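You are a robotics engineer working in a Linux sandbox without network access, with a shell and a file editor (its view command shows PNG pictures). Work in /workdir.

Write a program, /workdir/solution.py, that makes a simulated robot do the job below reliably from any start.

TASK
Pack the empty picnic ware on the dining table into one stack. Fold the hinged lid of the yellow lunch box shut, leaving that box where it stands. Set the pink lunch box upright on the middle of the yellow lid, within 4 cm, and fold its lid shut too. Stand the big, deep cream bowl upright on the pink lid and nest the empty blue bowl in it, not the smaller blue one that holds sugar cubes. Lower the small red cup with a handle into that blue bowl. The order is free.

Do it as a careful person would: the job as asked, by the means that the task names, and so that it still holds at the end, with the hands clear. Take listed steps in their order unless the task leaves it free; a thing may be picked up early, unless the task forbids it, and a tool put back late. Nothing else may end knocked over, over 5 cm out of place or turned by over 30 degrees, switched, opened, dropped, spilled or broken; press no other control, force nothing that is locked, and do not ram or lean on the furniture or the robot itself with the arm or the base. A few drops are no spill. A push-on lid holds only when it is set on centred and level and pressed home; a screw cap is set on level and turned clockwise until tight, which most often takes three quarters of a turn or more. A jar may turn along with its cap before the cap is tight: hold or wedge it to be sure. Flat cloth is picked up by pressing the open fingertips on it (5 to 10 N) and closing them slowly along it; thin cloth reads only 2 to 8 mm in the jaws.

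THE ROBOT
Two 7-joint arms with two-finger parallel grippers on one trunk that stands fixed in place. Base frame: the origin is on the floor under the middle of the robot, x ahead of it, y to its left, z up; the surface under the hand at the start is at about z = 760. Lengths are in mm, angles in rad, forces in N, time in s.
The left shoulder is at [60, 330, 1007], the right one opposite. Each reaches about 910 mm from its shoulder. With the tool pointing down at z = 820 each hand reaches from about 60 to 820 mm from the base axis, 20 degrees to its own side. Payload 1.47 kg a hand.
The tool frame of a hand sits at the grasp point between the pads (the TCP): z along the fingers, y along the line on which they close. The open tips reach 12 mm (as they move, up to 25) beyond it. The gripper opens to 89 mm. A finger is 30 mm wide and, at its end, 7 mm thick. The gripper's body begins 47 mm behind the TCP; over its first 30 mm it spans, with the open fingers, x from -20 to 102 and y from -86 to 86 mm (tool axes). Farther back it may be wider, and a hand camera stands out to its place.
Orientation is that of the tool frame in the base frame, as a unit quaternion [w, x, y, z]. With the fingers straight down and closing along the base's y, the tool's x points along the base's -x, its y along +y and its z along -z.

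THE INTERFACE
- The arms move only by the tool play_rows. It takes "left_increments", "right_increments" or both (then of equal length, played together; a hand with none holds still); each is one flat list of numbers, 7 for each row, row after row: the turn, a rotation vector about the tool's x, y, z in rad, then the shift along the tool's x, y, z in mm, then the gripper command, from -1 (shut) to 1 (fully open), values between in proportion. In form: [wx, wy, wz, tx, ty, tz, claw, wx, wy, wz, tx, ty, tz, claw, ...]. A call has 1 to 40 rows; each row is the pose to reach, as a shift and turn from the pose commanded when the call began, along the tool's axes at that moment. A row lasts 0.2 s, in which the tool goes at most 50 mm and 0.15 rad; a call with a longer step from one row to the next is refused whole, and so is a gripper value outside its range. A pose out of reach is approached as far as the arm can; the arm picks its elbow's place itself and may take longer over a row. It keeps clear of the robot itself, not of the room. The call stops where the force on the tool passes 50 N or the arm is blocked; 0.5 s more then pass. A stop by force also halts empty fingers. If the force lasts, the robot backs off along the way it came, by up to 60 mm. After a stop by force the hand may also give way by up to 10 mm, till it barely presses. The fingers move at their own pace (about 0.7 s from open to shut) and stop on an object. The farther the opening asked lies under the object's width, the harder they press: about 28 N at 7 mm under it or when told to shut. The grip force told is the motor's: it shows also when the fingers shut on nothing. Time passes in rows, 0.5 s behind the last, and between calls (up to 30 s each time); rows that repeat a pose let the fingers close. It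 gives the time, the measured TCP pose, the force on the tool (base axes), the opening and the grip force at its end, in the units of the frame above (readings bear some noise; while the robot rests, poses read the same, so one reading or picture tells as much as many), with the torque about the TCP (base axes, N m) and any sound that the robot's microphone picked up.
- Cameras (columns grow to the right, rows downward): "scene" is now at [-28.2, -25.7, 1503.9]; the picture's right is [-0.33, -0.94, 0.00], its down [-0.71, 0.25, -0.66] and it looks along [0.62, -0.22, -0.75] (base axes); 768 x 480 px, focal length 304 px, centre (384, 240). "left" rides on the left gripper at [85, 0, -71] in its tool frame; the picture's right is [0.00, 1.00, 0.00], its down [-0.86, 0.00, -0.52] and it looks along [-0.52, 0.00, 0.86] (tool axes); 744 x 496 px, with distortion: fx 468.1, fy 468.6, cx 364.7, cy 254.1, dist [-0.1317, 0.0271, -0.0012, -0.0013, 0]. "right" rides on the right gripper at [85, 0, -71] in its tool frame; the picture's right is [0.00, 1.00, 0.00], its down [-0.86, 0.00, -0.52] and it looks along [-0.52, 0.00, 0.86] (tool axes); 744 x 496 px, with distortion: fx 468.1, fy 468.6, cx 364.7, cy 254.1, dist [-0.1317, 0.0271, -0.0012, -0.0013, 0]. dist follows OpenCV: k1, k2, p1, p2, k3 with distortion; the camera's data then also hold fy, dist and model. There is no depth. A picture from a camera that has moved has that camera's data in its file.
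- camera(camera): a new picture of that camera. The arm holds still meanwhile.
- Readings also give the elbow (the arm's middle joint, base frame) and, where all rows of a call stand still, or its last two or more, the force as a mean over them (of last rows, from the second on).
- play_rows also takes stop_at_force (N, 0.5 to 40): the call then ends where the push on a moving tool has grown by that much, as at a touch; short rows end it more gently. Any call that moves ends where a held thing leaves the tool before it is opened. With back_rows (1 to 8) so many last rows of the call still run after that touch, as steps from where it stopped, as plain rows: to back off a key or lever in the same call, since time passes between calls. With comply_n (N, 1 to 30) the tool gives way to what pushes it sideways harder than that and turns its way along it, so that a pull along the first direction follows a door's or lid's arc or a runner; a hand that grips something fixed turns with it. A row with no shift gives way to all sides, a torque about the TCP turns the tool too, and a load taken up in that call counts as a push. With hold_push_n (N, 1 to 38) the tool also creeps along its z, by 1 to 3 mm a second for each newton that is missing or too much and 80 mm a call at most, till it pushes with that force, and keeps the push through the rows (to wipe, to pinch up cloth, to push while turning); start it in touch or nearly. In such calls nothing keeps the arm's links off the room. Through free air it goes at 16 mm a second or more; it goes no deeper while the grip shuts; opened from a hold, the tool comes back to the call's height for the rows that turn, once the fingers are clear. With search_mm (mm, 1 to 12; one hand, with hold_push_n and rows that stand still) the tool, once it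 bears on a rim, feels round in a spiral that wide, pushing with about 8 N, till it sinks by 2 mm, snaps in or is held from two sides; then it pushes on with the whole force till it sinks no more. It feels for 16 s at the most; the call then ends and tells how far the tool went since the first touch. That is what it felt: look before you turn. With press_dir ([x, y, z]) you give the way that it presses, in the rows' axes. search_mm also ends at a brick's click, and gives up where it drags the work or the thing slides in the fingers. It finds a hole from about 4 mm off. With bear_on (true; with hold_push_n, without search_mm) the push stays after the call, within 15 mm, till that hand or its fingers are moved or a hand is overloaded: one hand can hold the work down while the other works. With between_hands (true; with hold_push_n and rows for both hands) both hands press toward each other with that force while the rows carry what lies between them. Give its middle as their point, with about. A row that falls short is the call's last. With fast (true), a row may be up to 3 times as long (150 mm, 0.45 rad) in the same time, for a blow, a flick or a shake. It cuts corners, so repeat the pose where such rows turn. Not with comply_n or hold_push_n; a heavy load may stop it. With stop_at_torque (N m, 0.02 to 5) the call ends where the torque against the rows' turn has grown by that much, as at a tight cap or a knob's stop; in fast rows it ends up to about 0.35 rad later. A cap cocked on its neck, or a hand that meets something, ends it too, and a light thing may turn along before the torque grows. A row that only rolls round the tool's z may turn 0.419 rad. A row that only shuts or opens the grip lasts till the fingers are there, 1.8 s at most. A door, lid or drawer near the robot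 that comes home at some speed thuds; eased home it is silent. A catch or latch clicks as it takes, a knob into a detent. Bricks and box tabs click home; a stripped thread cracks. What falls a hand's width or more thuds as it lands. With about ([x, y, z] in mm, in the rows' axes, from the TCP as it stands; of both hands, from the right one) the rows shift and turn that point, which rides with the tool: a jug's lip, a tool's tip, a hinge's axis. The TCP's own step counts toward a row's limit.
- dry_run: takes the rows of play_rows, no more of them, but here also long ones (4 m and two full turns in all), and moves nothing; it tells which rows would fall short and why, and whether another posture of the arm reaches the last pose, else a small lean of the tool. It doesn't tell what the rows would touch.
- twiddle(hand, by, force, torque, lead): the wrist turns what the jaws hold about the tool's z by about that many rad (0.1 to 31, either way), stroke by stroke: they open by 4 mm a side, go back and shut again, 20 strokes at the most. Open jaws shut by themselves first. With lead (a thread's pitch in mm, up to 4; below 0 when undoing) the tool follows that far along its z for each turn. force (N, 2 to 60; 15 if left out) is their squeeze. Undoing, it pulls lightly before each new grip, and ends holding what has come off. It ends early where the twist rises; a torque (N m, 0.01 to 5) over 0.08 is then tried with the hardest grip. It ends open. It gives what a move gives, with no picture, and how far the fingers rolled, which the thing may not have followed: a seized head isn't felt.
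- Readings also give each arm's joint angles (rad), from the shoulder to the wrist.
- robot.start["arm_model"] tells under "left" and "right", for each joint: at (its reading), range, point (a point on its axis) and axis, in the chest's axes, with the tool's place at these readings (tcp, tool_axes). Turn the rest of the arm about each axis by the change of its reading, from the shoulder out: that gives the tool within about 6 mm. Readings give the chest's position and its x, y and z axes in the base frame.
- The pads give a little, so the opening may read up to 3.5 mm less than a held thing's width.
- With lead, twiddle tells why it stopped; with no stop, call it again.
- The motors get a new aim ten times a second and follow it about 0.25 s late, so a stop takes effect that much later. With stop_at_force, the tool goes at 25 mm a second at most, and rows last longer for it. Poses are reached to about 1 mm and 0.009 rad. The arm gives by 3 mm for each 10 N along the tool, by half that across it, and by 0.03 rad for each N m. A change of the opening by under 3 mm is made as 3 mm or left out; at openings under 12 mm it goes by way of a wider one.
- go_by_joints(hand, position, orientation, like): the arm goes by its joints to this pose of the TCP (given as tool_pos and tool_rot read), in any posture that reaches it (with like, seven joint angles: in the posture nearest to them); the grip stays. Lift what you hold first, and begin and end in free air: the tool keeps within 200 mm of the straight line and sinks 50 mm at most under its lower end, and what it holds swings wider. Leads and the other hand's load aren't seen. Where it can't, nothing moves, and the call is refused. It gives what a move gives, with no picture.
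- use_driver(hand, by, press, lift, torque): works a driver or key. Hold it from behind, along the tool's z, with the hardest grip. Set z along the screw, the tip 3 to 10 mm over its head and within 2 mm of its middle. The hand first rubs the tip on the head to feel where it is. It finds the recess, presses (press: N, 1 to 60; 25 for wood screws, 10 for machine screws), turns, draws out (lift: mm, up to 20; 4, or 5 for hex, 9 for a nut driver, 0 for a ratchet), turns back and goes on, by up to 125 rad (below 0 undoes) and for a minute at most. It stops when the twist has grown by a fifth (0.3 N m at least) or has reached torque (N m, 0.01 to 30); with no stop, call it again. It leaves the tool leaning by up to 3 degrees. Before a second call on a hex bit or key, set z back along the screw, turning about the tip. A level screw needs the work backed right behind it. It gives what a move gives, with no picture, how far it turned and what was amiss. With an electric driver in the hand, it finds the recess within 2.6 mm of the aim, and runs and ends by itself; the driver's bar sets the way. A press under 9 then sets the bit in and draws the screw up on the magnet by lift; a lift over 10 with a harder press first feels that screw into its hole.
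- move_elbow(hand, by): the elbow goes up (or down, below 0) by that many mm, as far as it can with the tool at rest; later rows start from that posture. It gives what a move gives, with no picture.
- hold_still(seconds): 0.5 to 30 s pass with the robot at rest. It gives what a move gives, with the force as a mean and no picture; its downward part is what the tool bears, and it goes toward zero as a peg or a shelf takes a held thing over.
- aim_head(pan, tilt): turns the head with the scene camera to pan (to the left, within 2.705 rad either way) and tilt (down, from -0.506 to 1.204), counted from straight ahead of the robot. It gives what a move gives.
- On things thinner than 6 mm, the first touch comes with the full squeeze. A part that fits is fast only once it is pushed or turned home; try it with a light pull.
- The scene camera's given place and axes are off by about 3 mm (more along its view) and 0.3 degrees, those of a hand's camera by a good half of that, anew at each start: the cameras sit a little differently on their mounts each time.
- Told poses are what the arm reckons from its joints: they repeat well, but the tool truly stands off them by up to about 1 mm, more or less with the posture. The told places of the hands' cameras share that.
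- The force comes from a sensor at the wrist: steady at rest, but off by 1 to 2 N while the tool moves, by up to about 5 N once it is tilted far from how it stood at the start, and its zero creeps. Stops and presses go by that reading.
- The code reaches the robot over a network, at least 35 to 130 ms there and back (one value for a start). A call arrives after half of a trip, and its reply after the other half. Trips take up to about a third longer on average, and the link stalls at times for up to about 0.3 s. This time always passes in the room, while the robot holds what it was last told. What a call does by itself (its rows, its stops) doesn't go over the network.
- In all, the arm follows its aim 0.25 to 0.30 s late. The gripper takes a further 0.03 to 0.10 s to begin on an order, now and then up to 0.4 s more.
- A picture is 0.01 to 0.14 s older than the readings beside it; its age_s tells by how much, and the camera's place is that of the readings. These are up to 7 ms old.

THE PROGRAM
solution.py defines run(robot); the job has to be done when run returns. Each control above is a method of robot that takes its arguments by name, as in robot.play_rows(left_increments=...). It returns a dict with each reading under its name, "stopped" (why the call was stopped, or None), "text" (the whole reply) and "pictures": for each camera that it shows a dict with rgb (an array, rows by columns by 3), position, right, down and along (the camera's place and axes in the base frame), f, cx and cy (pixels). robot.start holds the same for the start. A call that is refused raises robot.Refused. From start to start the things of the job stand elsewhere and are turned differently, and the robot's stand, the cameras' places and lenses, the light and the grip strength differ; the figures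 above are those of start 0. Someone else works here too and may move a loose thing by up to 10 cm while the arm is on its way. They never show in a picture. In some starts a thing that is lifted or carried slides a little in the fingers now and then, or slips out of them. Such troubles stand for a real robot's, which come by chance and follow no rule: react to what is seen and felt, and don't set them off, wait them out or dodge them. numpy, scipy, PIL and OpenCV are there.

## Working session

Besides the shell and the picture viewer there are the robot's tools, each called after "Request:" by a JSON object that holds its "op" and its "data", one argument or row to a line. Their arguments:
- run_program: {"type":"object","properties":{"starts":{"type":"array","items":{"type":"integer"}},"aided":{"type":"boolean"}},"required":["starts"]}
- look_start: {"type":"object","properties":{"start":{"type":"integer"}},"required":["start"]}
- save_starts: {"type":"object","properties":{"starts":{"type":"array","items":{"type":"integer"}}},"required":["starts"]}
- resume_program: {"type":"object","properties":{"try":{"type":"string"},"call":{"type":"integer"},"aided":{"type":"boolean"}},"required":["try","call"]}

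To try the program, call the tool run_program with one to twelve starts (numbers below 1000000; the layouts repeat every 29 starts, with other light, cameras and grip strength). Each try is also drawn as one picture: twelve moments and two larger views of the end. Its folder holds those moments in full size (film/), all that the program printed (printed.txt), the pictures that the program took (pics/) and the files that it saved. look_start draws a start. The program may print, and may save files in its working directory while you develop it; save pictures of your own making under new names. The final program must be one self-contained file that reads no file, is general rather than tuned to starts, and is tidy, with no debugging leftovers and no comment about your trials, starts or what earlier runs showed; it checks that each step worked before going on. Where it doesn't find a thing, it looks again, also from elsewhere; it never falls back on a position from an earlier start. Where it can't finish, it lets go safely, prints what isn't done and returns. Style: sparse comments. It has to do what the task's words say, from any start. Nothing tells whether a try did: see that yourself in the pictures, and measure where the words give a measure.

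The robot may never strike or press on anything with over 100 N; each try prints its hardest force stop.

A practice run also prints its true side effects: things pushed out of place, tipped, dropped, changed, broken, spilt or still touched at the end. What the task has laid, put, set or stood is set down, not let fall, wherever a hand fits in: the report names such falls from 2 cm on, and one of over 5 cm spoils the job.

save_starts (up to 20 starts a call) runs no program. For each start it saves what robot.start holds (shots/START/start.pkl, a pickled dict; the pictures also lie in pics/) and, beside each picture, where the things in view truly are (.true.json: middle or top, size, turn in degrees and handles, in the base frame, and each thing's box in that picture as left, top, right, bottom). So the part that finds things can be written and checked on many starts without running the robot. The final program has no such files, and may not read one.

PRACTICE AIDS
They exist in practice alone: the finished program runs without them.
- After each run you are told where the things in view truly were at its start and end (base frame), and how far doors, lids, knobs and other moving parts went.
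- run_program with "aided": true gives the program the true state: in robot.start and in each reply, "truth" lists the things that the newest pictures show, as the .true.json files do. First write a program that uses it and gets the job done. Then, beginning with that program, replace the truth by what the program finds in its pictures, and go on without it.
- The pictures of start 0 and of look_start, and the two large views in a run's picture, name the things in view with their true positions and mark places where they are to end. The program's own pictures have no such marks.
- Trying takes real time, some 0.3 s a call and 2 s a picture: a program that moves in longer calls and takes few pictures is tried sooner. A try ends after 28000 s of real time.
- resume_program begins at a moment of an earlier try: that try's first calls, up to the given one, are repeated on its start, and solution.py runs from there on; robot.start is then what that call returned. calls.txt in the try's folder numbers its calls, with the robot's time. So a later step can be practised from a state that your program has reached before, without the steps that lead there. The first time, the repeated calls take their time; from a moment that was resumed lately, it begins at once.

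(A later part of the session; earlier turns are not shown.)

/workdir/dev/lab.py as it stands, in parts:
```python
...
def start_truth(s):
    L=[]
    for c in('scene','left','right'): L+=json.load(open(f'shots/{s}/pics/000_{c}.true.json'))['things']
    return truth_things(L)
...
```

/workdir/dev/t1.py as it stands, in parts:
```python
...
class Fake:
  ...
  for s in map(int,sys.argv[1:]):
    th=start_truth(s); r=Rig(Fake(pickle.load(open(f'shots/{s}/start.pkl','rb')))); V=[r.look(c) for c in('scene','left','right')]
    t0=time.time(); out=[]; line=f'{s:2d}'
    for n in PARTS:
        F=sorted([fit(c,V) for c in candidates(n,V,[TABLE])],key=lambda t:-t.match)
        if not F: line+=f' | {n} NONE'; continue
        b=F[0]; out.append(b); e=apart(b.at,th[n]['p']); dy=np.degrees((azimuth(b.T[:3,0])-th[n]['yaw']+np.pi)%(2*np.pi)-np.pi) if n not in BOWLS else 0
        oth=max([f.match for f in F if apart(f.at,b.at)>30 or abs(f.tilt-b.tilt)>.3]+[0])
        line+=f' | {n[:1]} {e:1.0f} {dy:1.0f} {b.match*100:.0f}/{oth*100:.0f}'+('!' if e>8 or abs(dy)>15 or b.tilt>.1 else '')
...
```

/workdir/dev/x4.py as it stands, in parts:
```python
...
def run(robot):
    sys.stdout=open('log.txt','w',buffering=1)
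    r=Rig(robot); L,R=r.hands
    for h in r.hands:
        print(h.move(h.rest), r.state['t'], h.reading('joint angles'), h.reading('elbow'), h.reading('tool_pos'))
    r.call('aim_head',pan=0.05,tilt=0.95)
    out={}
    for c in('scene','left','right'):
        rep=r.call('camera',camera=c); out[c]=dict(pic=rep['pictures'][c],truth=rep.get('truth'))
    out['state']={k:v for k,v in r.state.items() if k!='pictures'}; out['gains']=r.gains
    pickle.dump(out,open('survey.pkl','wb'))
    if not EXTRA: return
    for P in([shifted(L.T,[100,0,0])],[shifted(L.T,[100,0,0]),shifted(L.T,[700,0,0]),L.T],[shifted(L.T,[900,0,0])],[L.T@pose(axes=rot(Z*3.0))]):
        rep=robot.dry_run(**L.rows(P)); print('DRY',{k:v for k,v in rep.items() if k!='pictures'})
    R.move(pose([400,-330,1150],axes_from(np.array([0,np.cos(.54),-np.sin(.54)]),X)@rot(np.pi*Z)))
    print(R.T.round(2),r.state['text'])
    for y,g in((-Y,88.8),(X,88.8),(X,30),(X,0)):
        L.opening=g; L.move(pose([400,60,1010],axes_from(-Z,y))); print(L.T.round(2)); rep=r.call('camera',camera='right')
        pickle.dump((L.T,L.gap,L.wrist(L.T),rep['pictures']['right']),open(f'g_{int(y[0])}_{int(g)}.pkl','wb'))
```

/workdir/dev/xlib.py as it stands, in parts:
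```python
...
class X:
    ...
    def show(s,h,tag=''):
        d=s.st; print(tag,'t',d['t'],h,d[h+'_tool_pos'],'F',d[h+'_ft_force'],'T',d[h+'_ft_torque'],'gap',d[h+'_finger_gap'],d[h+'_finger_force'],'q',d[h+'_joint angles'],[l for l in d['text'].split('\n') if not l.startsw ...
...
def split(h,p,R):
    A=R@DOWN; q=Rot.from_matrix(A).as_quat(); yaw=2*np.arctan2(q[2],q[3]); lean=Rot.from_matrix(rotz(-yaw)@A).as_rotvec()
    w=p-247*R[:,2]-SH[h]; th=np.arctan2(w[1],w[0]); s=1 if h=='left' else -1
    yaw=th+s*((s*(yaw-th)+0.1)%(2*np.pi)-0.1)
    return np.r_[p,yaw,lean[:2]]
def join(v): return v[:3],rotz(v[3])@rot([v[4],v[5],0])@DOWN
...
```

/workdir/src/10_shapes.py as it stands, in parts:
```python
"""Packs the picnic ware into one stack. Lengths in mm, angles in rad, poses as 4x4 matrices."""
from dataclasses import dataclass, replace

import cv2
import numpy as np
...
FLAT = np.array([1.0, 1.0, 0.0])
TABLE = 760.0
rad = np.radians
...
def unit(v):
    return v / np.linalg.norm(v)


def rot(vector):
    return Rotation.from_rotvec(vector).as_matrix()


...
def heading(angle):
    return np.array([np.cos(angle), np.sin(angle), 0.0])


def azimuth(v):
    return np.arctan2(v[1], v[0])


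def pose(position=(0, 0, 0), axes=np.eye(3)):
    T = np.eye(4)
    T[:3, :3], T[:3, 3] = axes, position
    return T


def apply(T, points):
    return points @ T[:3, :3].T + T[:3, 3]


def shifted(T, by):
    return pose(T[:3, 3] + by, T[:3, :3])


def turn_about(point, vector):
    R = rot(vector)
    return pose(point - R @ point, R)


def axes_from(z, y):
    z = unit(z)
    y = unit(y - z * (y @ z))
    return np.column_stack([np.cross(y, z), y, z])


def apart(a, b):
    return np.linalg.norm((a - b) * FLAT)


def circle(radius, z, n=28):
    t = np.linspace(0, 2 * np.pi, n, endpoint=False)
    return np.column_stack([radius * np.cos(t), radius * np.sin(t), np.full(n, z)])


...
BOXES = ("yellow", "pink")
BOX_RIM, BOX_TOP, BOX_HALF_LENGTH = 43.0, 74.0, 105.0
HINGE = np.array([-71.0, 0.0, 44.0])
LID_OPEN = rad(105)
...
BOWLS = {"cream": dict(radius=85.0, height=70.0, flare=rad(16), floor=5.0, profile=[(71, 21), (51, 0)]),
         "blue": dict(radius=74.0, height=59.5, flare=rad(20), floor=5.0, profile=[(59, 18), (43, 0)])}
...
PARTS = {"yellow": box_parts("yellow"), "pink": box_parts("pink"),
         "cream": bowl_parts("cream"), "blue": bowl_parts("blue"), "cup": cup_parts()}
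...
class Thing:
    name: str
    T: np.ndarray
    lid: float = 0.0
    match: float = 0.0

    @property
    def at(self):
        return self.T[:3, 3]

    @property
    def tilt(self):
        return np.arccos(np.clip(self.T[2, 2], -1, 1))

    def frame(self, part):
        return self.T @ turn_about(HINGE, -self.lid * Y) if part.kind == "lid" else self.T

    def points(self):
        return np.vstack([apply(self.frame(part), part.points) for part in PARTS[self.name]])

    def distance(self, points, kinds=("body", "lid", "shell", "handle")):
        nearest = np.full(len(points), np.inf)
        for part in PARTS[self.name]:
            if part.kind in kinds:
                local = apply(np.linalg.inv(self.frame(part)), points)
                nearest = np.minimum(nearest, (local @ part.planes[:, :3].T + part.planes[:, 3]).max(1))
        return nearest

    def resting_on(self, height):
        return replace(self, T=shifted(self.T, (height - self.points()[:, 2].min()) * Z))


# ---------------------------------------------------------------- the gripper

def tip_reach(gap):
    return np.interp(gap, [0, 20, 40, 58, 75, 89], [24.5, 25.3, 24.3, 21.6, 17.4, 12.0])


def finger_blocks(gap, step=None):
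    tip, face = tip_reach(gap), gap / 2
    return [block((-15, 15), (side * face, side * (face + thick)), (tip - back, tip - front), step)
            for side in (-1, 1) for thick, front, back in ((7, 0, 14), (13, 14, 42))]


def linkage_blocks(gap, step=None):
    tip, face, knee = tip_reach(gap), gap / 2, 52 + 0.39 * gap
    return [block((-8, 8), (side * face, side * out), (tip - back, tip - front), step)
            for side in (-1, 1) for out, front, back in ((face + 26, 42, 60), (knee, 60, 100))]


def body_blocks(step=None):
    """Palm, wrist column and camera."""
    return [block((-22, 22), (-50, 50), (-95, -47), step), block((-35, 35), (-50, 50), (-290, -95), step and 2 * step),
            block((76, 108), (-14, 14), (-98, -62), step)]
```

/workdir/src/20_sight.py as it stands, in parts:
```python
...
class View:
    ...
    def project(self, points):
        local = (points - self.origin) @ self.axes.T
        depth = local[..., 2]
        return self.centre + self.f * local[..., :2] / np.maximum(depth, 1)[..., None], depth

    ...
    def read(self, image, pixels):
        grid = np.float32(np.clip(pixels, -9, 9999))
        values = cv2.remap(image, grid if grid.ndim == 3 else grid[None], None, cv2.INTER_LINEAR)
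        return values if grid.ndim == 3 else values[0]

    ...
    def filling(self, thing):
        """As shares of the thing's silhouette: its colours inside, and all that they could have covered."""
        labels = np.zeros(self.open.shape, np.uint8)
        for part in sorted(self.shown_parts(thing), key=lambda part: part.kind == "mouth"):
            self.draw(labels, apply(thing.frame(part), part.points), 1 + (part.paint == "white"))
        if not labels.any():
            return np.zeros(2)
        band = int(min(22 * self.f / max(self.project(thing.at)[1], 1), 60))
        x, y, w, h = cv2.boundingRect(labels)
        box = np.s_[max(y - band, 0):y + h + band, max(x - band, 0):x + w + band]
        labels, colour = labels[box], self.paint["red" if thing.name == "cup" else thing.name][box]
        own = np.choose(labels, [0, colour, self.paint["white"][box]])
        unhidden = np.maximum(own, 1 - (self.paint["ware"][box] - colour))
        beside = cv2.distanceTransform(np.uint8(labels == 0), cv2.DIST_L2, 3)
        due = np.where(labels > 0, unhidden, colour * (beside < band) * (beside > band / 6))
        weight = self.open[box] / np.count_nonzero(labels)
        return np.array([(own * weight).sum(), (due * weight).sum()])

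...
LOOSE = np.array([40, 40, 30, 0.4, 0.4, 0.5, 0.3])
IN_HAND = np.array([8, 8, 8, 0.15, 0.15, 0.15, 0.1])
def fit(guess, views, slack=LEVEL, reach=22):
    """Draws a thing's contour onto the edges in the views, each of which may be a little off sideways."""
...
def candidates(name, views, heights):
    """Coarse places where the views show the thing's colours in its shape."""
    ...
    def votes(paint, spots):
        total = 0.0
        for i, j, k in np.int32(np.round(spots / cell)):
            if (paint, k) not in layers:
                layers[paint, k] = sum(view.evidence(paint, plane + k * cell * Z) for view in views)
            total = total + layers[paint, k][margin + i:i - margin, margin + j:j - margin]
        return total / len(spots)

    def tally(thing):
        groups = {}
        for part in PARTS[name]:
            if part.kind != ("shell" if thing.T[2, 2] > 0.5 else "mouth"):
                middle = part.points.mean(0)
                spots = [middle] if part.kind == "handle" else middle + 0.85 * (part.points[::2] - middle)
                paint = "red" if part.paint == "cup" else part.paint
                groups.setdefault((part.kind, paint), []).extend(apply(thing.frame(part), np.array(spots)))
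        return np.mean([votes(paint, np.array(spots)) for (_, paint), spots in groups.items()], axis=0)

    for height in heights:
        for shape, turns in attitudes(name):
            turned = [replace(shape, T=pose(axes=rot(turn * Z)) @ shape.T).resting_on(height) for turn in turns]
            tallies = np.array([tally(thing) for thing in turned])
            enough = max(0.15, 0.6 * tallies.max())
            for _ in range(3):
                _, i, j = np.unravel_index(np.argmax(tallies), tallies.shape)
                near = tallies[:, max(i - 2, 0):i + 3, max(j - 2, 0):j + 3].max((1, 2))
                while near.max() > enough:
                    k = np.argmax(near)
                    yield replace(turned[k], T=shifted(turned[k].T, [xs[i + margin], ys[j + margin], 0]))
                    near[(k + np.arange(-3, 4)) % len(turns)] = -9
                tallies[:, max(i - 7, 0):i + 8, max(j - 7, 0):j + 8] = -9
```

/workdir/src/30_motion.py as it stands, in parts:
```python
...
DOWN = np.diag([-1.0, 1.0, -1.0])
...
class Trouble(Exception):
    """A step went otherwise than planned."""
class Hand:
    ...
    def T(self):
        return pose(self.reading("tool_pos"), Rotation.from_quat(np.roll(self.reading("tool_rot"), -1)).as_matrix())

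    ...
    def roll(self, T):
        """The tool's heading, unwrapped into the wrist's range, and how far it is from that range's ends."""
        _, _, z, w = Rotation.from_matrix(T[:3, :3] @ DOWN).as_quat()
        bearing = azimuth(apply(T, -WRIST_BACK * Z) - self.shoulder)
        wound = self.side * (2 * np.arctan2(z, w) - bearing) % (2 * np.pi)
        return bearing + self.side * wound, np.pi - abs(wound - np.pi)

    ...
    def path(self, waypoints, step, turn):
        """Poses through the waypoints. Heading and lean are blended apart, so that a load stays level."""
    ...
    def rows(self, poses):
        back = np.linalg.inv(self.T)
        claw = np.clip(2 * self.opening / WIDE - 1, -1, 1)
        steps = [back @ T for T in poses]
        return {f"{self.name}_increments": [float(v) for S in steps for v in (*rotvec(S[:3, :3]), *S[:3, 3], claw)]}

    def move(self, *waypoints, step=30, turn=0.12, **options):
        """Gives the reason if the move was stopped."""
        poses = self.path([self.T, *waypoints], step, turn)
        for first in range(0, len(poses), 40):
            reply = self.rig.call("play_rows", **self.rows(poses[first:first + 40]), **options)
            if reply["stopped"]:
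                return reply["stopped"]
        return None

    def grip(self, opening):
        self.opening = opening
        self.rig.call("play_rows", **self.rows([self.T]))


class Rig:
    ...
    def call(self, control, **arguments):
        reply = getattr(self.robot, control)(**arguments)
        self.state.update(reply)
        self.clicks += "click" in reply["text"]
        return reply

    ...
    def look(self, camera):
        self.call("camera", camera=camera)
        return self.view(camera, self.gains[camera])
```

```bash
cd /workdir && python3 - <<'EOF'
s=open('src/20_sight.py').read()
s=s.replace('''        return np.mean([votes(paint, np.array(spots)) for (_, paint), spots in groups.items()], axis=0)
''','''        counts = {kind: votes(paint, np.array(spots)) for (kind, paint), spots in groups.items()}
        return 0.2 * counts.pop("handle", 0) + np.min(list(counts.values()), axis=0)
''')
open('src/20_sight.py','w').write(s)
EOF
(OMP_NUM_THREADS=1 python3 dev/t1.py $(seq 0 19) > /tmp/a.txt 2>&1 & OMP_NUM_THREADS=1 python3 dev/t1.py $(seq 20 39) > /tmp/b.txt 2>&1; wait); cat /tmp/a.txt /tmp/b.txt | awk -F'|' '{ if ($0 ~ /!/ || NR%20==0) print; else printf "%s", $1 $6 }' | sed 's/ [0-9.]*s\([ 0-9]\)/;\1/g'
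```

```text
 0 | y 4 0 95/27 | p 4 0 89/31 | c 3 0 85/21 | b 6 0 93/52 | c 6 137 57/23! 1.9s
 1  c 2 -3 74/37; 2  c 1 -0 67/40; 3  c 4 -0 76/42; 4  c 2 0 72/43; 5  c 3 -0 73/57; 6  c 4 2 72/59; 7  c 3 2 73/39; 8 | y 1 0 93/33 | p 4 -0 87/60 | c 2 0 93/26 | b 1 0 89/51 | c 4 -126 63/44! 4.1s
 9  c 2 0 76/36;10  c 4 3 73/41;11 | y 8 0 78/25! | p 2 0 95/35 | c 3 0 94/37 | b 3 0 95/42 | c 2 0 75/58 2.4s
12  c 1 2 79/43;13 | y 2 0 91/18 | p 1 -0 88/35 | c 3 0 94/31 | b 4 0 94/44 | c 156 126 35/25! 3.5s
14  c 0 0 70/35;15  c 1 -0 75/60;16  c 3 0 73/48;17  c 5 -2 75/44;18  c 2 -0 72/39;19 | y 2 0 94/32 | p 1 -1 83/8 | c 1 0 85/29 | b 0 0 95/45 | c 2 -0 77/42 1.8s
20 | y 1 0 93/0 | p 1 -0 93/24 | c 1 0 93/22 | b 2 0 90/48 | c 160 6 21/21! 2.4s
21  c 3 0 76/39;22  c 1 1 71/37;23 | y 2 0 86/25 | p 6 -179 84/26! | c 1 0 94/32 | b 2 0 97/36 | c 1 1 75/43 1.6s
24  c 2 1 72/37;25  c 2 -0 73/51;26 | y 3 -0 92/0 | p 2 -0 88/0 | c 3 0 89/24 | b 2 0 93/50 | c 2 160 52/18! 1.4s
27  c 3 -1 74/39;28  c 3 1 66/43;29 | y 1 0 93/29 | p 2 0 74/29 | c 4 0 75/19 | b 5 0 91/51 | c 1 139 54/26! 1.8s
30  c 3 -1 76/55;31  c 1 -0 71/34;32  c 4 -0 74/52;33  c 4 0 64/35;34 | y 9 -0 83/27! | p 1 0 93/37 | c 1 0 90/33 | b 2 0 97/50 | c 2 0 78/45 2.1s
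35  c 2 1 74/46;36  c 2 1 71/45;37  c 2 1 67/30;38 | y 1 0 89/23 | p 1 -0 81/32 | c 2 0 87/27 | b 2 0 94/57 | c 2 -171 58/28! 1.8s
39 | y 2 0 92/0 | p 3 0 90/17 | c 2 0 93/26 | b 2 0 92/40 | c 1 2 73/45 1.4s
```

```bash
cd /workdir && python3 - <<'EOF'
s=open('src/20_sight.py').read()
s=s.replace('''        return 0.2 * counts.pop("handle", 0) + np.min(list(counts.values()), axis=0)
''','''        return 0.2 * counts.pop("handle", 0) + min_and_mean(np.array(list(counts.values())))
''')
s=s.replace('''        counts = {kind: votes(paint, np.array(spots)) for (kind, paint), spots in groups.items()}
        return 0.2 * counts.pop("handle", 0) + min_and_mean(np.array(list(counts.values())))
''','''        counts = {kind: votes(paint, np.array(spots)) for (kind, paint), spots in groups.items()}
        handle, counts = counts.pop("handle", 0), np.array(list(counts.values()))
        return 0.2 * handle + (counts.min(0) if name == "cup" else counts.mean(0))
''')
a=s.index('            enough = max(')
s=s[:a]+'''            for _ in range(3):
                k, i, j = np.unravel_index(np.argmax(tallies), tallies.shape)
                if tallies[k, i, j] > 0.15:
                    yield replace(turned[k], T=shifted(turned[k].T, [xs[i + margin], ys[j + margin], 0]))
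                tallies[:, max(i - 7, 0):i + 8, max(j - 7, 0):j + 8] = -9


def look_alikes(thing):
    """Other poses at the same place that a first fit may have missed."""
    if thing.name in BOXES:
        return [replace(thing, T=thing.T @ pose(axes=rot(turn * Z)), lid=lid)
                for turn in (0, np.pi) for lid in (0.0, LID_OPEN)]
    if thing.name in BOWLS:
        return []
    turns = np.arange(1, 8) * np.pi / 4 if abs(thing.T[2, 2]) > 0.7 else thing.T[2, 1] * rad([136, -136])
    return [replace(thing, T=thing.T @ pose(axes=rot(turn * Z))) for turn in turns]


def ranked(things):
    return sorted(things, key=lambda thing: -thing.match)


def search(name, views, heights):
    first = ranked(fit(guess, views) for guess in candidates(name, views, heights))
    return ranked(first + [fit(guess, views) for thing in first[:2] for guess in look_alikes(thing)])


'''
s=s.replace("band = int(min(22 * self.f / max(self.project(thing.at)[1], 1), 60))","band = int(min((50 if thing.name in BOXES else 22) * self.f / max(self.project(thing.at)[1], 1), 90))")
s=s.replace("(beside > band / 6)","(beside > band / 8)")
open('src/20_sight.py','w').write(s)
s=open('dev/t1.py').read()
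s=s.replace("F=sorted([fit(c,V) for c in candidates(n,V,[TABLE])],key=lambda t:-t.match)","F=search(n,V,[TABLE])")
s=s.replace("abs(f.tilt-b.tilt)>.3]","abs(f.tilt-b.tilt)>.3 or abs(f.lid-b.lid)>.5]")
open('dev/t1.py','w').write(s)
EOF
(OMP_NUM_THREADS=1 python3 dev/t1.py $(seq 0 19) > /tmp/a.txt 2>&1 & OMP_NUM_THREADS=1 python3 dev/t1.py $(seq 20 39) > /tmp/b.txt 2>&1; wait); cat /tmp/a.txt /tmp/b.txt | awk -F'|' '{ if ($0 ~ /!/ || NR%10==0) print; else printf "%s", $1 $6 }' | sed 's/ [0-9.]*s\([ 0-9]\)/;\1/g'
```

```text
 0  c 6 -1 73/22; 1  c 2 -3 73/41; 2  c 1 -0 67/40; 3  c 4 -0 75/42; 4  c 2 3 74/29; 5  c 3 -0 72/57; 6  c 4 2 71/59; 7  c 3 2 73/38; 8  c 4 0 66/35; 9 | y 1 -0 90/59 | p 1 -0 87/36 | c 1 0 90/27 | b 2 0 97/50 | c 2 0 76/36 3.0s
10  c 4 3 72/41;11  c 2 0 75/58;12  c 1 3 78/43;13 | y 2 0 91/54 | p 1 -0 88/50 | c 3 0 94/36 | b 4 0 94/44 | c 157 125 34/27! 3.6s
14  c 0 -0 70/36;15  c 1 -0 74/60;16  c 3 0 73/48;17  c 5 -2 75/44;18  c 2 -0 72/45;19 | y 2 0 94/67 | p 1 -1 84/67 | c 1 0 85/29 | b 0 0 95/44 | c 2 -0 77/41 3.4s
20  c 3 1 60/21;21  c 3 0 76/45;22  c 1 0 71/38;23  c 1 1 75/36;24  c 2 1 72/30;25  c 2 -0 73/50;26  c 2 -0 68/34;27  c 3 -1 74/47;28  c 3 1 66/42;29 | y 1 0 93/50 | p 2 0 74/27 | c 4 0 75/26 | b 5 0 91/51 | c 1 -0 72/31 3.2s
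30  c 3 -1 76/54;31  c 1 -0 71/34;32  c 4 -0 74/53;33  c 3 -0 63/33;34  c 2 0 77/45;35  c 2 1 73/46;36  c 2 1 71/43;37  c 2 1 67/27;38  c 2 1 74/32;39 | y 2 0 92/50 | p 3 0 90/50 | c 2 0 92/26 | b 2 0 91/40 | c 1 2 72/44 3.0s
```

```bash
cd /workdir && python3 - <<'EOF'
s=open('src/10_shapes.py').read()
a=s.index('    def distance('); b=s.index('    def resting_on')
s=s[:a]+'''    def distance(self, points, kinds=("body", "lid", "shell", "handle")):
        """How near the nearest of the points comes; below 0 inside."""
        points = points[np.linalg.norm(points - self.at, axis=1) < 280]
        nearest = 100.0
        for part in PARTS[self.name] if len(points) else []:
            local = apply(np.linalg.inv(self.frame(part)), points)
            if part.kind == "shell" and part.kind in kinds:
                bowl = BOWLS[self.name]
                knots = np.array([(bowl["radius"], bowl["height"]), *bowl["profile"], (0, 0)])
                wall = np.linspace(knots[:-1], knots[1:], 12).reshape(-1, 2)
                across = np.hypot(local[:, 0], local[:, 1])
                nearest = min(nearest, np.hypot(across[:, None] - wall[:, 0], local[:, 2:] - wall[:, 1]).min() - 4)
            elif part.kind in kinds:
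                nearest = min(nearest, (local @ part.planes[:, :3].T + part.planes[:, 3]).max(1).min())
        return nearest

'''+s[b:]
s=s.replace('''    def frame(self, part):''','''    @property
    def middle(self):
        return apply(self.T, PARTS[self.name][0].points.mean(0))

    def frame(self, part):''')
s=s.replace('''def turn_about(''','''def backed(T, by):
    return shifted(T, -by * T[:3, 2])


def turn_about(''')
open('src/10_shapes.py','w').write(s)
EOF
cat > src/40_plan.py <<'EOF'
# ---------------------------------------------------------------- planning

STACK = ("yellow", "pink", "cream", "blue", "cup")
SEAT = {"yellow": BOX_TOP, "pink": BOX_TOP, "cream": 5.0, "blue": 5.0}
HOVER = 110.0
CRUISE = TABLE + 300
TOO_COSTLY = 400.0


@dataclass(frozen=True, eq=False)
class Grasp:
    """T is the tool's pose in the thing's frame."""
    T: np.ndarray
    opening: float
    release: float
    widths: tuple
    cost: float = 0.0


def wall_grasp(rim, outward, flare, depth, facing, pitch=0.0):
    fingers = -Z * np.cos(flare) - outward * np.sin(flare)
    axes = axes_from(fingers, facing * outward) @ rot(pitch * Y)
    return pose(rim + axes[:, 2] * (depth - 25), axes)


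def grasps(thing):
    if thing.name == "pink":
        return [Grasp(wall_grasp([along, end * (BOX_HALF_LENGTH - 1), BOX_RIM], end * Y, rad(7), 30, facing, pitch),
                      36, 22, (1, 12), cost + 12 * pitch ** 2)
                for end in (-1, 1) for facing in (-1, 1) for along, cost in ((-24, 0), (-8, 2))
                for pitch in rad([-20, 0, 20])]
    turns = np.linspace(0, 2 * np.pi, 24, endpoint=False)
    if thing.name in BOWLS:
        bowl = BOWLS[thing.name]
        depth, release = (30, 22) if thing.name == "cream" else (21, 13)
        return [Grasp(wall_grasp((bowl["radius"] - 2) * heading(turn) + bowl["height"] * Z, heading(turn),
                                 bowl["flare"], depth, facing), 36, release, (1, 14))
                for turn in turns for facing in (-1, 1)]
    found = []
    for turn in turns:
        for pitch in rad([-30, -15, 0, 15, 30, 38]):
            axes = axes_from(-Z, heading(turn)) @ rot(pitch * Y)
            found.append(Grasp(backed(pose(39 * Z, axes), 8), 80, 70, (48, 63), 3 * (pitch - 0.4) ** 2))
    return found


def seat(name, support):
    """The middle of the place on which the thing is to stand."""
    return apply(support.T, SEAT[support.name] * Z)


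def goals(name, support):
    """Poses in which the thing may stand on its support."""
    if name == "pink":
        turns = azimuth(support.T[:3, 0]) + np.array([0, np.pi])
    else:
        turns = np.linspace(0, 2 * np.pi, 18, endpoint=False)
    room_for_handle = pose(-9 * X if name == "cup" else 0 * X)
    return [pose(seat(name, support), rot(turn * Z)) @ room_for_handle for turn in turns]


@lru_cache
def gripper_points(gap):
    """The fingers, and all that lies behind them."""
    return np.vstack(finger_blocks(gap, 16)), np.vstack(linkage_blocks(gap, 20) + body_blocks(25))


def arm_points(hand, T, gap, fingers=True):
    tips, rest = gripper_points(round(gap))
    wrist = hand.wrist(T) + 55 * np.vstack([circle(1, 0, 8), circle(0.7, -0.7, 6), [-Z]])
    return np.vstack([apply(T, np.vstack([tips, rest]) if fingers else rest), wrist])


def clearance(points, things):
    return min([points[:, 2].min() - TABLE] + [thing.distance(points) for thing in things])


def crowding(room, ample=24.0):
    return (5 * max(1 - room / ample, 0)) ** 2 + TOO_COSTLY * (room < 1)


def strain(hand, T):
    """Grows as a pose nears the limits of the arm."""
    stretch = np.linalg.norm(hand.wrist(T) - hand.shoulder)
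    _, spare_roll = hand.roll(T)
    lean = np.arccos(np.clip(-T[2, 2], -1, 1))
    excess = np.array([(stretch - 560) / 20, (270 - stretch) / 20, (1.1 - spare_roll) / 0.2, (lean - 0.6) / 0.1])
    impossible = not 190 < stretch < 640 or spare_roll < 0.35
    return (np.maximum(excess, 0) ** 2).sum() + TOO_COSTLY * impossible + 2 * (stretch / 600) ** 2


def blindness(points, thing, views):
    """Grows as low parts of the arm come where the views don't show bare table or ware, or behind the thing."""
    low = points[points[:, 2] < TABLE + 260]
    if not len(low):
        return 0.0
    free = 0.0
    for view in views:
        pixels, _ = view.project(low)
        known = np.maximum(view.read(view.paint["wood"], pixels), view.read(view.paint["ware"], pixels))
        free = np.maximum(free, known * view.read(view.open, pixels))
    beyond = np.linalg.norm(low[:, :2], axis=1).max() - max(np.linalg.norm(thing.at[:2]), 520)
    return 15 * (1 - free).sum() / len(points) + (max(beyond - 40, 0) / 30) ** 2


def pick_cost(hand, thing, grasp, others, views):
    T = thing.T @ grasp.T
    cost = grasp.cost + strain(hand, T) + strain(hand, backed(T, HOVER)) / 2
    if cost < TOO_COSTLY:
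        points = arm_points(hand, T, grasp.opening)
        tips = np.vstack([apply(T, gripper_points(round(gap))[0]) for gap in (grasp.opening, grasp.widths[1] - 6)])
        own = min(thing.distance(tips, ("lid", "handle")), thing.distance(arm_points(hand, T, grasp.opening, False)))
        way_in = np.vstack([points, arm_points(hand, backed(T, HOVER / 2), grasp.opening)])
        cost += crowding(own, 12) + crowding(clearance(way_in, others)) + blindness(points, thing, views)
    return cost


def put_cost(hand, name, grasp, goal, others):
    T = goal @ grasp.T
    cost = strain(hand, T) + strain(hand, shifted(T, 90 * Z)) / 2
    if cost < TOO_COSTLY:
        cost += crowding(clearance(arm_points(hand, T, grasp.release, name != "blue"), others), 14)
    return cost


def best_transfer(hands, thing, places, others, views):
    """The hand, grasp and place that suit best, or None."""
    picks = [(pick_cost(hand, thing, grasp, others, views), hand, grasp) for hand in hands for grasp in grasps(thing)]
    best, least = None, TOO_COSTLY
    for cost, hand, grasp in sorted(picks, key=lambda entry: entry[0])[:16]:
        start, _ = hand.roll(thing.T @ grasp.T)
        for place in places if cost < least else []:
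            swing = hand.roll(place @ grasp.T)[0] - start
            total = cost + put_cost(hand, thing.name, grasp, place, others) + 0.25 * swing ** 2
            if total < least:
                best, least = (hand, grasp, place), total
    return best


def raised(T, height, slope):
    """A pose higher up and, for far places, nearer to the robot, where the view has shown free air."""
    rise = max(height - T[2, 3], 0)
    out = T[:3, 3] * FLAT
    return shifted(T, rise * Z - unit(out) * np.clip(np.linalg.norm(out) - 500, 0, slope * rise))


def best_route(hand, target, things, load=None):
    """Waypoints to the target, no higher than needed. The load is given in the tool's frame."""
    start = hand.T
    carried = load.points() if load else np.zeros((0, 3))
    carried = np.vstack([carried, (carried + np.roll(carried, 1, 0)) / 2])

    def room(T):
        return clearance(np.vstack([arm_points(hand, T, max(hand.gap, hand.opening)), apply(T, carried)]), things)

    lowest = TABLE + 100 + start[2, 3] - apply(start, carried)[:, 2].min() if load else CRUISE
    wanted = min(20, room(start) - 2, room(target) - 2)
    best, least = None, np.inf
    for height in max(lowest, min(start[2, 3], target[2, 3]), target[2, 3] * bool(load)) + np.arange(0, 200, 30):
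        for slope in (0.8, 0.4, 0.0):
            route = [raised(start, height, slope), raised(target, height, slope), target]
            cost = (height - lowest) / 60 + 4 * (0.8 - slope)
            if cost < least:
                poses = hand.path([start, *route], 22, 0.2)
                cost += 3 * max(wanted - min(map(room, poses)), 0) + max(strain(hand, T) for T in poses) / 5
            if cost < least:
                best, least = route, cost
    return best


def lid_sweep(box, aside, facing):
    """Poses of shut fingers that push the lid over, from behind it to above its catch."""
    axes = box.T[:3, :3] @ axes_from(-Z, facing * Y)
    spots = [HINGE + rot(-angle * Y) @ [115, 0, 30] - 15 * X for angle in np.arange(box.lid + rad(12), rad(22), -0.1)]
    spots.append([48, 0, BOX_TOP + 18 + 120 * np.sin(box.lid) * (not spots)])
    sideways = np.linspace(aside, 0, len(spots)) ** 0 * aside
    sideways[-1] = 0
    return [pose(apply(box.T, spot + side * Y + tip_reach(0) * Z), axes) for spot, side in zip(np.array(spots), sideways)]


def best_sweep(hands, box, others):
    options = []
    for hand in hands:
        for aside in (0, -45, 45):
            for facing in (-1, 1):
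                poses = lid_sweep(box, aside, facing)
                room = min(clearance(arm_points(hand, T, 0), others) for T in poses[::3] + poses[-1:])
                cost = max(strain(hand, T) for T in poses) + crowding(room) + abs(aside) / 30 + (facing > 0)
                options.append((cost, hand, aside, facing))
    return min(options, key=lambda option: option[0])[1:]


EOF
python3 - <<'EOF'
s=open('/workdir/src/40_plan.py').read()
s=s.replace('''    spots = [HINGE + rot(-angle * Y) @ [115, 0, 30] - 15 * X for angle in np.arange(box.lid + rad(12), rad(22), -0.1)]
    spots.append([48, 0, BOX_TOP + 18 + 120 * np.sin(box.lid) * (not spots)])
    sideways = np.linspace(aside, 0, len(spots)) ** 0 * aside
    sideways[-1] = 0
    return [pose(apply(box.T, spot + side * Y + tip_reach(0) * Z), axes) for spot, side in zip(np.array(spots), sideways)]
''','''    spots = [HINGE + rot(-angle * Y) @ [115, aside, 30] - 15 * X for angle in np.arange(box.lid + 0.21, 0.38, -0.1)]
    spots.append([48, 0, BOX_TOP + 22])
    return [pose(apply(box.T, spot + tip_reach(0) * Z), axes) for spot in np.array(spots)]
''')
open('/workdir/src/40_plan.py','w').write(s)
s=open('/workdir/src/10_shapes.py').read()
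s=s.replace('from dataclasses import dataclass, replace\n','from dataclasses import dataclass, replace\nfrom functools import lru_cache\n')
open('/workdir/src/10_shapes.py','w').write(s)
EOF
cat > src/50_job.py <<'EOF'
# ---------------------------------------------------------------- the job

SURE = {"yellow": 0.72, "pink": 0.72, "cream": 0.72, "blue": 0.75, "cup": 0.62}
LIKELY = {"yellow": 0.45, "pink": 0.45, "cream": 0.45, "blue": 0.62, "cup": 0.42}
TRIES = 7


def shift_between(a, b):
    """How far any point of a thing lies from where it was."""
    if a.name in BOWLS:
        return np.linalg.norm(a.at - b.at) + 80 * np.linalg.norm(a.T[:3, 2] - b.T[:3, 2])
    return np.linalg.norm(a.points() - b.points(), axis=1).max()


class Job:
    def __init__(self, robot):
        self.rig = Rig(robot)
        self.hands = self.rig.hands
        self.things = {}
        self.latched = set()
        self.overview = []

    def others(self, name):
        return [thing for thing in self.things.values() if thing.name != name]

    def below(self, name):
        return STACK[STACK.index(name) - 1]

    # Looking

    def recognise(self, name, views):
        found = []
        known = self.things.get(name)
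        if known:
            found.append(fit(known, views))
        if not found or found[0].match < SURE[name]:
            tops = [seat(name, thing)[2] for thing in self.others(name) if STACK.index(thing.name) < STACK.index(name)]
            found = ranked(found + search(name, views, {TABLE, *(round(top) for top in tops if top > TABLE + 30)}))
        if found:
            askew = fit(found[0], views, LOOSE, 14)
            found = ranked([found[0], replace(askew, match=askew.match - 0.08)])
        return found[0] if found and found[0].match > LIKELY[name] else None

    def survey(self):
        self.park()
        self.overview = [self.rig.look(camera) for camera in ("scene", "left", "right")]
        for name in STACK:
            self.note(name, self.recognise(name, self.overview))

    def note(self, name, thing):
        self.things.pop(name, None)
        if thing:
            self.things[name] = thing
            if thing.lid > rad(15):
                self.latched.discard(name)

    def need(self, *names):
        """Looks from other places for things that the survey didn't show."""
        for name in names:
            for hand, y, turn in ((0, 260, -60), (1, -260, 60), (0, 60, -100), (1, -60, 100), (0, 420, -150), (1, -420, 150)):
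                if name in self.things:
                    break
                hand = self.hands[hand]
                self.park(but=hand)
                self.travel(hand, pose([470, y, 1170], rot(rad(turn) * Z) @ DOWN))
                self.note(name, self.recognise(name, [self.rig.look(hand.name), self.rig.look("scene")]))
            if name not in self.things:
                raise Trouble(f"{name} is not to be seen")

    def unmoved(self, name, hand):
        """Looks again from close by."""
        before = self.things[name]
        now = self.recognise(name, [self.rig.look(hand.name), self.rig.look("scene")])
        if not now:
            raise Trouble(f"lost sight of {name}")
        self.note(name, now)
        return shift_between(before, now) < 14

    # Moving about

    def travel(self, hand, target, load=None):
        things = self.others(load.name if load else None)
        step, turn = (22, 0.09) if load else (34, 0.13)
        stop = hand.move(*best_route(hand, target, things, load), step=step, turn=turn)
        if stop or np.linalg.norm(hand.T[:3, 3] - target[:3, 3]) > 8:
            raise Trouble(f"the {hand.name} hand didn't get through: {stop or 'out of reach'}")

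    def park(self, but=None):
        for hand in self.hands:
            if hand is not but and np.abs(hand.T - hand.rest).max() > 5:
                self.travel(hand, hand.rest)

    def feel(self, hand, target, force=4.0, step=5):
        """Goes toward the target till something is touched. Gives the distance that is left."""
        stop = hand.move(target, step=step, stop_at_force=force)
        if stop and "left the tool" in stop:
            raise Trouble("the thing slipped out")
        return np.linalg.norm(hand.T[:3, 3] - target[:3, 3])

    # Lids

    def shut(self, name):
        self.need(name)
        for _ in range(4):
            hand, aside, facing = best_sweep(self.hands, self.things[name], self.others(name))
            self.park(but=hand)
            hand.opening = 0
            self.travel(hand, backed(lid_sweep(self.things[name], aside, facing)[0], 70))
            if self.unmoved(name, hand):
                break
        else:
            raise Trouble(f"{name} doesn't keep its place")
        clicks = self.rig.clicks
        *sweep, over_catch = lid_sweep(self.things[name], aside, facing)
        if sweep and (self.feel(hand, sweep[0], step=8) > 5 or hand.move(*sweep[1:], step=15)):
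            hand.move(backed(hand.T, 70))
            raise Trouble(f"something is in the way of the {name} lid")
        self.feel(hand, over_catch, 6)
        self.feel(hand, backed(over_catch, -28), 3, 3)
        for force in (10, 17, 24, 31, 38):
            if self.rig.clicks == clicks:
                self.rig.call("play_rows", **hand.rows([hand.T] * 8), hold_push_n=force)
        self.things[name] = replace(self.things[name], lid=0.0)
        hand.move(backed(over_catch, 30), step=15)
        if self.rig.clicks > clicks:
            self.latched.add(name)

    # Carrying

    def reach_for(self, name, places):
        for _ in range(5):
            plan = best_transfer(self.hands, self.things[name], places, self.others(name), self.overview)
            if not plan:
                raise Trouble(f"no hand can take {name}")
            hand, grasp, place = plan
            self.park(but=hand)
            hand.opening = grasp.opening
            self.travel(hand, backed(self.things[name].T @ grasp.T, HOVER))
            if self.unmoved(name, hand):
                hand.move(backed(self.things[name].T @ grasp.T, 45), step=15)
                if self.unmoved(name, hand):
                    return plan
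                hand.move(backed(hand.T, HOVER - 45), step=20)
        raise Trouble(f"{name} doesn't keep its place")

    def take(self, name, hand, grasp):
        """Gives the thing in the tool's frame."""
        thing = self.things[name]
        hand.move(backed(thing.T @ grasp.T, 42), step=8)
        if self.feel(hand, thing.T @ grasp.T) > 5:
            hand.move(backed(hand.T, 60), step=15)
            raise Trouble(f"the fingers met something beside {name}")
        hand.grip(0)
        if not grasp.widths[0] < hand.gap < grasp.widths[1]:
            self.let_go(hand, grasp.opening)
            raise Trouble(f"the fingers missed {name}")
        if hand.move(shifted(hand.T, 25 * Z), step=8) or hand.gap < grasp.widths[0]:
            raise Trouble(f"{name} didn't come up")
        return replace(thing, T=np.linalg.inv(grasp.T))

    def let_go(self, hand, opening):
        hand.grip(opening)
        hand.move(backed(hand.T, 45), step=6)
        hand.move(backed(hand.T, 40), step=20)

    def inspect(self, hand, load, support):
        """Looks how the load sits in the fingers and where its support is."""
        if hand.gap < 0.8:
            raise Trouble(f"{load.name} slipped out")
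        views = [self.rig.look(hand.name), self.rig.look("scene")]
        guess = replace(load, T=hand.T @ load.T)
        held = fit(guess, views, IN_HAND, 12)
        if held.match < SURE[load.name]:
            held = ranked([held, fit(guess, views, LOOSE, 30)])[0]
        under = fit(self.things[support], views, reach=12)
        if under.match > 0.3:
            self.things[support] = under
        return replace(held, T=np.linalg.inv(hand.T) @ held.T) if held.match > 0.3 else load

    def stack(self, name):
        support = self.below(name)
        self.need(support, name)
        hand, grasp, place = self.reach_for(name, goals(name, self.things[support]))
        load = self.take(name, hand, grasp)
        on_support = place[:3, 3] - self.things[support].at
        tops = [thing.points()[:, 2].max() for thing in self.others(name) if apart(thing.at, place[:3, 3]) < 60]
        height = max(tops) + 28 - place[2, 3]
        self.travel(hand, shifted(place, height * Z) @ grasp.T, load)
        for last in (False, False, True):
            load = self.inspect(hand, load, support)
            place = pose(self.things[support].at + on_support, place[:3, :3])
            target = self.seated(hand, load, place)
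            hand.move(shifted(target, height * Z), step=8, turn=0.05)
            left = self.feel(hand, shifted(target, -12 * Z), 3.5, 4) - 12
            if left < (12 if name == "blue" else 6) or last:
                break
            hand.move(shifted(target, height * Z), step=10)
        self.things[name] = replace(load, T=place)
        self.let_go(hand, grasp.release)

    def seated(self, hand, load, place):
        """The tool's pose at which the load stands in its place."""
        if load.name in BOWLS:
            now = hand.T @ load.T
            place = pose(place[:3, 3], axes_from(Z, now[:3, 1]))
        T = place @ np.linalg.inv(load.T)
        if load.name == "blue":
            outward = unit((T[:3, 3] - place[:3, 3]) * FLAT)
            T = turn_about(place[:3, 3], rad(3) * np.cross(outward, Z)) @ shifted(T, -1 * outward)
        return T

    # The whole

    def is_shut(self, name):
        return name in self.latched and name in self.things

    def is_stacked(self, name):
        thing, support = self.things.get(name), self.things.get(self.below(name))
        if not thing or not support:
            return False
        off, high, tilt = {"pink": (22, 10, 6), "cream": (25, 10, 8), "blue": (22, 16, 15), "cup": (35, 18, 30)}[name]
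        place = seat(name, support)
        return apart(thing.at, place) < off and abs(thing.at[2] - place[2]) < high and thing.tilt < rad(tilt)

    def steps(self):
        return [("shut the yellow lid", self.is_shut, self.shut, "yellow"),
                ("set the pink box on the yellow one", self.is_stacked, self.stack, "pink"),
                ("shut the pink lid", self.is_shut, self.shut, "pink"),
                ("stand the cream bowl on the pink lid", self.is_stacked, self.stack, "cream"),
                ("nest the blue bowl in the cream one", self.is_stacked, self.stack, "blue"),
                ("lower the cup into the blue bowl", self.is_stacked, self.stack, "cup")]

    def undone(self):
        return [(words, action, name) for words, done, action, name in self.steps() if not done(name)]

    def work(self):
        self.rig.call("aim_head", pan=0.05, tilt=0.95)
        tried = []
        while True:
            self.survey()
            if not self.undone():
                return
            words, action, name = self.undone()[0]
            if tried.count(words) >= TRIES:
                return
            tried.append(words)
            try:
                action(name)
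            except Trouble as trouble:
                print(f"{words}: {trouble}")


def run(robot):
    job = Job(robot)
    job.work()
    left = [words for words, _, _ in job.undone()]
    print("Not done: " + "; ".join(left) if left else "Done.")
EOF
cat > dev/trace.py <<'EOF'


# ================= development trace
import sys,pickle,traceback,time
_LOG=None; _REC=[]; _TR={}
def _r(v): return '['+' '.join('%.0f'%x for x in v)+']'
def _log(*a): print(*a,file=_LOG)
def _true(name):
    L=_TR.get('now') or []
    for t in L:
        n=t['name']
        if name in BOXES and n==('lunch box lid' if name=='yellow' else 'second lunch box lid'):
            ax=np.array(t['axis']); f=unit(np.cross(Z,ax)); B=[b for b in L if b['name']=='lunch box' and np.linalg.norm(np.array(b['centre'])-t['pivot'])<80]
            return 'T%s y%.0f lid%.0f'%(_r(np.array(t['pivot'])+71*f-22.5*Z if not B else B[0]['centre']),np.degrees(azimuth(f)),t['now'])+(' t%d'%B[0]['tilt'] if B else '')
        if n=={'cream':'mixing bowl','blue':'soup bowl','cup':'coffee cup'}.get(name):
            return 'T%s t%d'%(_r(t['centre']),t['tilt'])+(' y%.0f'%np.degrees(azimuth(np.array(t['handles'][0])-t['centre'])) if name=='cup' and 'handles' in t else '')
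    return ''
def _d(t):
    if not t: return 'None'
    c=apply(t.T,np.array({'cup':[19,0,27.5],'cream':[0,0,35.5],'blue':[0,0,30.5]}.get(t.name,[0,0,21.5])))
    return '%s%s t%.0f'%(t.name,_r(c),np.degrees(t.tilt))+('' if t.name in BOWLS else ' y%.0f'%np.degrees(azimuth(t.T[:3,0])))+(' lid%.0f'%np.degrees(t.lid) if t.name in BOXES else '')+' m%.0f'%(t.match*100)
_call=Rig.call
def _c(self,control,**a):
    rep=_call(self,control,**a); self.n=getattr(self,'n',0)+1
    if rep.get('truth') is not None and control=='camera':
        if _TR.get('n')!=self.n-1: _TR['now']=[]
        _TR['now']=rep['truth']+_TR['now']; _TR['n']=self.n
    _REC.append((self.n,control,a.get('camera'),{k:v for k,v in self.state.items() if k not in('pictures','arm_model')}))
    if control=='play_rows':
        h='left' if 'left_increments' in a else 'right'; s=self.state
        ex=[l for l in rep['text'].split('\n') if not l.startswith(('left_','right_','t:','chest','head','left joints allow','right joints allow','truth'))]
        ex=' | '.join(ex).replace('the force on the tool changed by as much as was asked','TOUCH')[:160]
        _log('   #%d t%.0f %s n%d %s F%s g%.1f %s %s'%(self.n,s['t'],h[0],len(a[h+'_increments'])//7,_r(s[h+'_tool_pos']),np.round(s[h+'_ft_force'],1).tolist(),s[h+'_finger_gap'],' '.join('%s=%s'%(k[:4],v) for k,v in a.items() if 'incr' not in k),ex))
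    return rep
Rig.call=_c
def _wrap(cls,name,fmt):
    f=getattr(cls,name)
    def g(self,*a,**k):
        r=f(self,*a,**k); _log(fmt(self,a,r)); return r
    setattr(cls,name,g)
_wrap(Job,'recognise',lambda s,a,r:' see #%d %s %s'%(s.rig.n,_d(r) if r else a[0]+' None',_true(a[0])))
_wrap(Job,'inspect',lambda s,a,r:' held #%d %s %s | %s %s'%(s.rig.n,_d(replace(r,T=a[0].T@r.T)),_true(r.name),_d(s.things[a[2]]),_true(a[2])))
_bt=best_transfer
def best_transfer(hands,thing,places,others,views):
    t0=time.time(); r=_bt(hands,thing,places,others,views)
    if r:
        h,g,p=r; T=thing.T@g.T; G=p@g.T
        _log('PLAN',thing.name,h.name,'at',_r(T[:3,3]),'z',np.round(T[:3,2],2),'x',np.round(T[:3,0],2),'cost %.1f'%pick_cost(h,thing,g,others,views),'to',_r(G[:3,3]),'z',np.round(G[:3,2],2),'cost %.1f'%put_cost(h,thing.name,g,p,others),'%.1fs'%(time.time()-t0))
    return r
_run=run
def run(robot):
    global _LOG
    _LOG=open('log.txt','w',buffering=1); out=sys.stdout
    class Tee:
        def write(s,x): out.write(x); _LOG.write(x if x=='\n' else '>>> '+x)
        def flush(s): pass
    sys.stdout=Tee()
    try: _run(robot)
    except Exception: _log(traceback.format_exc()); out.write('CRASH '+traceback.format_exc()[-300:])
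    finally: sys.stdout=out; pickle.dump(_REC,open('rec.pkl','wb'))
EOF
cat > dev/t4.py <<'EOF'
import sys; sys.path.insert(0,'dev')
from t1 import *
exec(open('src/40_plan.py').read()+open('src/50_job.py').read())
r_=lambda v:'['+' '.join('%.0f'%x for x in v)+']'
for s in map(int,sys.argv[1:]):
    th=start_truth(s); r=Rig(Fake(pickle.load(open(f'shots/{s}/start.pkl','rb')))); V=[r.look(c) for c in('scene','left','right')]
    W={n:Thing(n,pose(t['p']*[1,1,0]+TABLE*Z,rot(t['yaw']*Z)),t.get('lid',0)) for n,t in th.items()}
    t0=time.time(); line=f'{s:2d}'
    for n in STACK:
        O=[t for t in W.values() if t.name!=n]
        if n not in W: line+=' unseen'; continue
        if n!='yellow':
            p=best_transfer(r.hands,W[n],goals(n,W[STACK[STACK.index(n)-1]]),O,V)
            if not p: line+=f' | {n} NOPLAN'; W[n]=replace(W[n],T=goals(n,W[STACK[STACK.index(n)-1]])[0])
            else:
                h,g,pl=p; T=W[n].T@g.T
                line+=f' | {n[:2]} {h.name[0]} {pick_cost(h,W[n],g,O,V):.0f}+{put_cost(h,n,g,pl,O):.0f} l{np.degrees(np.arccos(-T[2,2])):.0f}@{np.degrees(azimuth(T[:3,2])):.0f}'+(f' f{pl[0,0]:.0f}' if n=='pink' else '')
                W[n]=replace(W[n],T=pl)
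        if n in BOXES:
            h,a,f=best_sweep(r.hands,W[n],O); line+=f' sw {h.name[0]}{a},{f}'; W[n]=replace(W[n],lid=0)
    print(line,'%.1fs'%(time.time()-t0),flush=True)
EOF
(OMP_NUM_THREADS=1 python3 dev/t4.py $(seq 0 14) > /tmp/a.txt 2>&1 & OMP_NUM_THREADS=1 python3 dev/t4.py $(seq 15 28) > /tmp/b.txt 2>&1; wait); cat /tmp/a.txt /tmp/b.txt
```

```text
 0 sw r0,-1 | pi r 10+1 l7@-175 f1 sw r0,-1 | cr r 2+1 l16@30 | bl r 3+5 l20@-15 | cu l 6+14 l30@47 0.8s
 1 sw l0,-1 | pi r 13+1 l7@157 f1 sw r0,-1 | cr r 2+1 l16@-60 | bl r 2+5 l20@-15 | cu l 4+5 l15@-71 0.9s
 2 sw r0,-1 | pi r 10+2 l7@27 f1 sw r0,-1 | cr r 2+1 l16@30 | bl l 2+6 l20@-15 | cu l 3+4 l30@32 0.9s
 3 sw l0,-1 | pi r 13+1 l7@-19 f1 sw r0,-1 | cr r 2+1 l16@45 | bl l 2+6 l20@-30 | cu l 2+4 l30@-34 0.8s
 4 sw r45,-1 | pi r 10+1 l7@-63 f1 sw r0,-1 | cr r 2+1 l16@-45 | bl r 2+5 l20@15 | cu l 8+7 l30@-58 0.7s
 5 sw r0,-1 | pi l 9+1 l7@139 f1 sw r0,-1 | cr l 2+1 l16@-60 | bl l 1+6 l20@-30 | cu l 8+4 l15@-68 0.9s
 6 sw l0,-1 | pi l 11+1 l7@-151 f1 sw r0,-1 | cr r 1+1 l16@30 | bl l 2+6 l20@-45 | cu l 7+4 l15@-28 0.9s
 7 sw r0,-1 | pi l 14+2 l7@161 f1 sw r0,-1 | cr r 2+1 l16@15 | bl l 2+6 l20@-15 | cu l 2+4 l30@6 0.8s
 8 sw r0,-1 | pi l 14+2 l7@97 f1 sw r0,-1 | cr r 2+1 l16@-60 | bl l 1+6 l20@-15 | cu l 5+3 l15@-42 0.8s
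 9 sw r45,-1 | pi r 10+1 l7@4 f1 sw r0,-1 | cr r 2+1 l16@-75 | bl r 2+5 l20@-30 | cu l 7+5 l15@16 0.7s
10 sw r0,-1 | pi r 9+1 l7@79 f1 sw r0,-1 | cr r 2+1 l16@30 | bl l 2+6 l20@-45 | cu l 6+4 l30@-18 0.6s
11 sw r0,-1 | pi r 12+2 l7@-67 f1 sw r0,-1 | cr r 2+1 l16@15 | bl l 1+6 l20@-30 | cu l 5+4 l15@-55 0.9s
12 sw l0,-1 | pi r 10+1 l7@154 f1 sw r0,-1 | cr r 2+1 l16@-60 | bl r 2+5 l20@-0 | cu l 6+3 l15@-60 0.9s
13 sw r0,-1 | pi r 10+2 l7@72 f1 sw r0,-1 | cr r 3+1 l16@-60 | bl l 2+6 l20@-30 | cu l 3+5 l15@-27 0.8s
14 sw r0,-1 | pi r 10+2 l7@26 f1 sw r0,-1 | cr r 5+1 l16@60 | bl l 2+6 l20@-45 | cu l 6+4 l30@-13 0.6s
15 sw l0,-1 | pi l 11+1 l7@121 f1 sw r0,-1 | cr r 2+1 l16@30 | bl l 1+6 l20@-45 | cu l 2+4 l30@44 1.2s
16 sw l0,-1 | pi r 12+1 l7@20 f1 sw r0,-1 | cr r 2+1 l16@30 | bl l 1+6 l20@-30 | cu l 4+4 l30@28 0.9s
17 sw r0,-1 | pi r 10+2 l7@27 f1 sw r0,-1 | cr r 3+1 l16@15 | bl r 2+5 l20@-15 | cu l 5+4 l30@51 0.8s
18 sw r0,-1 | pi l 15+2 l7@162 f1 sw r0,-1 | cr r 2+1 l16@30 | bl l 1+6 l20@-45 | cu l 4+5 l15@67 0.8s
19 sw r0,-1 | pi r 10+2 l7@-58 f1 sw r0,-1 | cr r 2+1 l16@30 | bl l 2+6 l20@-30 | cu l 4+4 l30@-7 0.8s
20 sw r0,-1 | pi r 10+2 l7@16 f1 sw r0,-1 | cr r 3+1 l16@-60 | bl r 4+5 l20@15 | cu l 5+7 l15@-16 0.8s
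21 sw r0,-1 | pi r 10+1 l7@89 f1 sw r0,-1 | cr r 2+1 l16@15 | bl l 1+6 l20@-30 | cu l 3+3 l15@53 0.9s
22 sw r0,-1 | pi r 10+1 l7@107 f1 sw r0,-1 | cr r 3+1 l16@45 | bl r 3+5 l20@60 | cu l 5+5 l15@-32 0.9s
23 sw l0,-1 | pi r 11+1 l7@-92 f1 sw r0,-1 | cr r 2+1 l16@45 | bl l 1+6 l20@-30 | cu l 11+4 l15@14 0.8s
24 sw r0,-1 | pi r 9+1 l7@77 f1 sw r0,-1 | cr r 1+1 l16@30 | bl l 1+6 l20@-30 | cu l 7+5 l15@7 0.7s
25 sw l0,-1 | pi r 11+1 l7@73 f1 sw r0,-1 | cr r 2+1 l16@30 | bl l 1+6 l20@-30 | cu l 2+3 l15@-10 0.8s
26 sw r45,-1 | pi r 9+1 l7@85 f1 sw r0,-1 | cr r 2+1 l16@-60 | bl r 3+5 l20@60 | cu l 6+5 l15@40 0.8s
27 sw r0,-1 | pi r 11+2 l7@40 f1 sw r0,-1 | cr r 2+1 l16@-60 | bl l 1+6 l20@-30 | cu l 4+8 l15@40 0.9s
28 sw r45,-1 | pi l 14+2 l7@167 f1 sw r0,-1 | cr r 2+1 l16@30 | bl r 2+5 l20@-30 | cu l 8+8 l38@-1 0.8s
```

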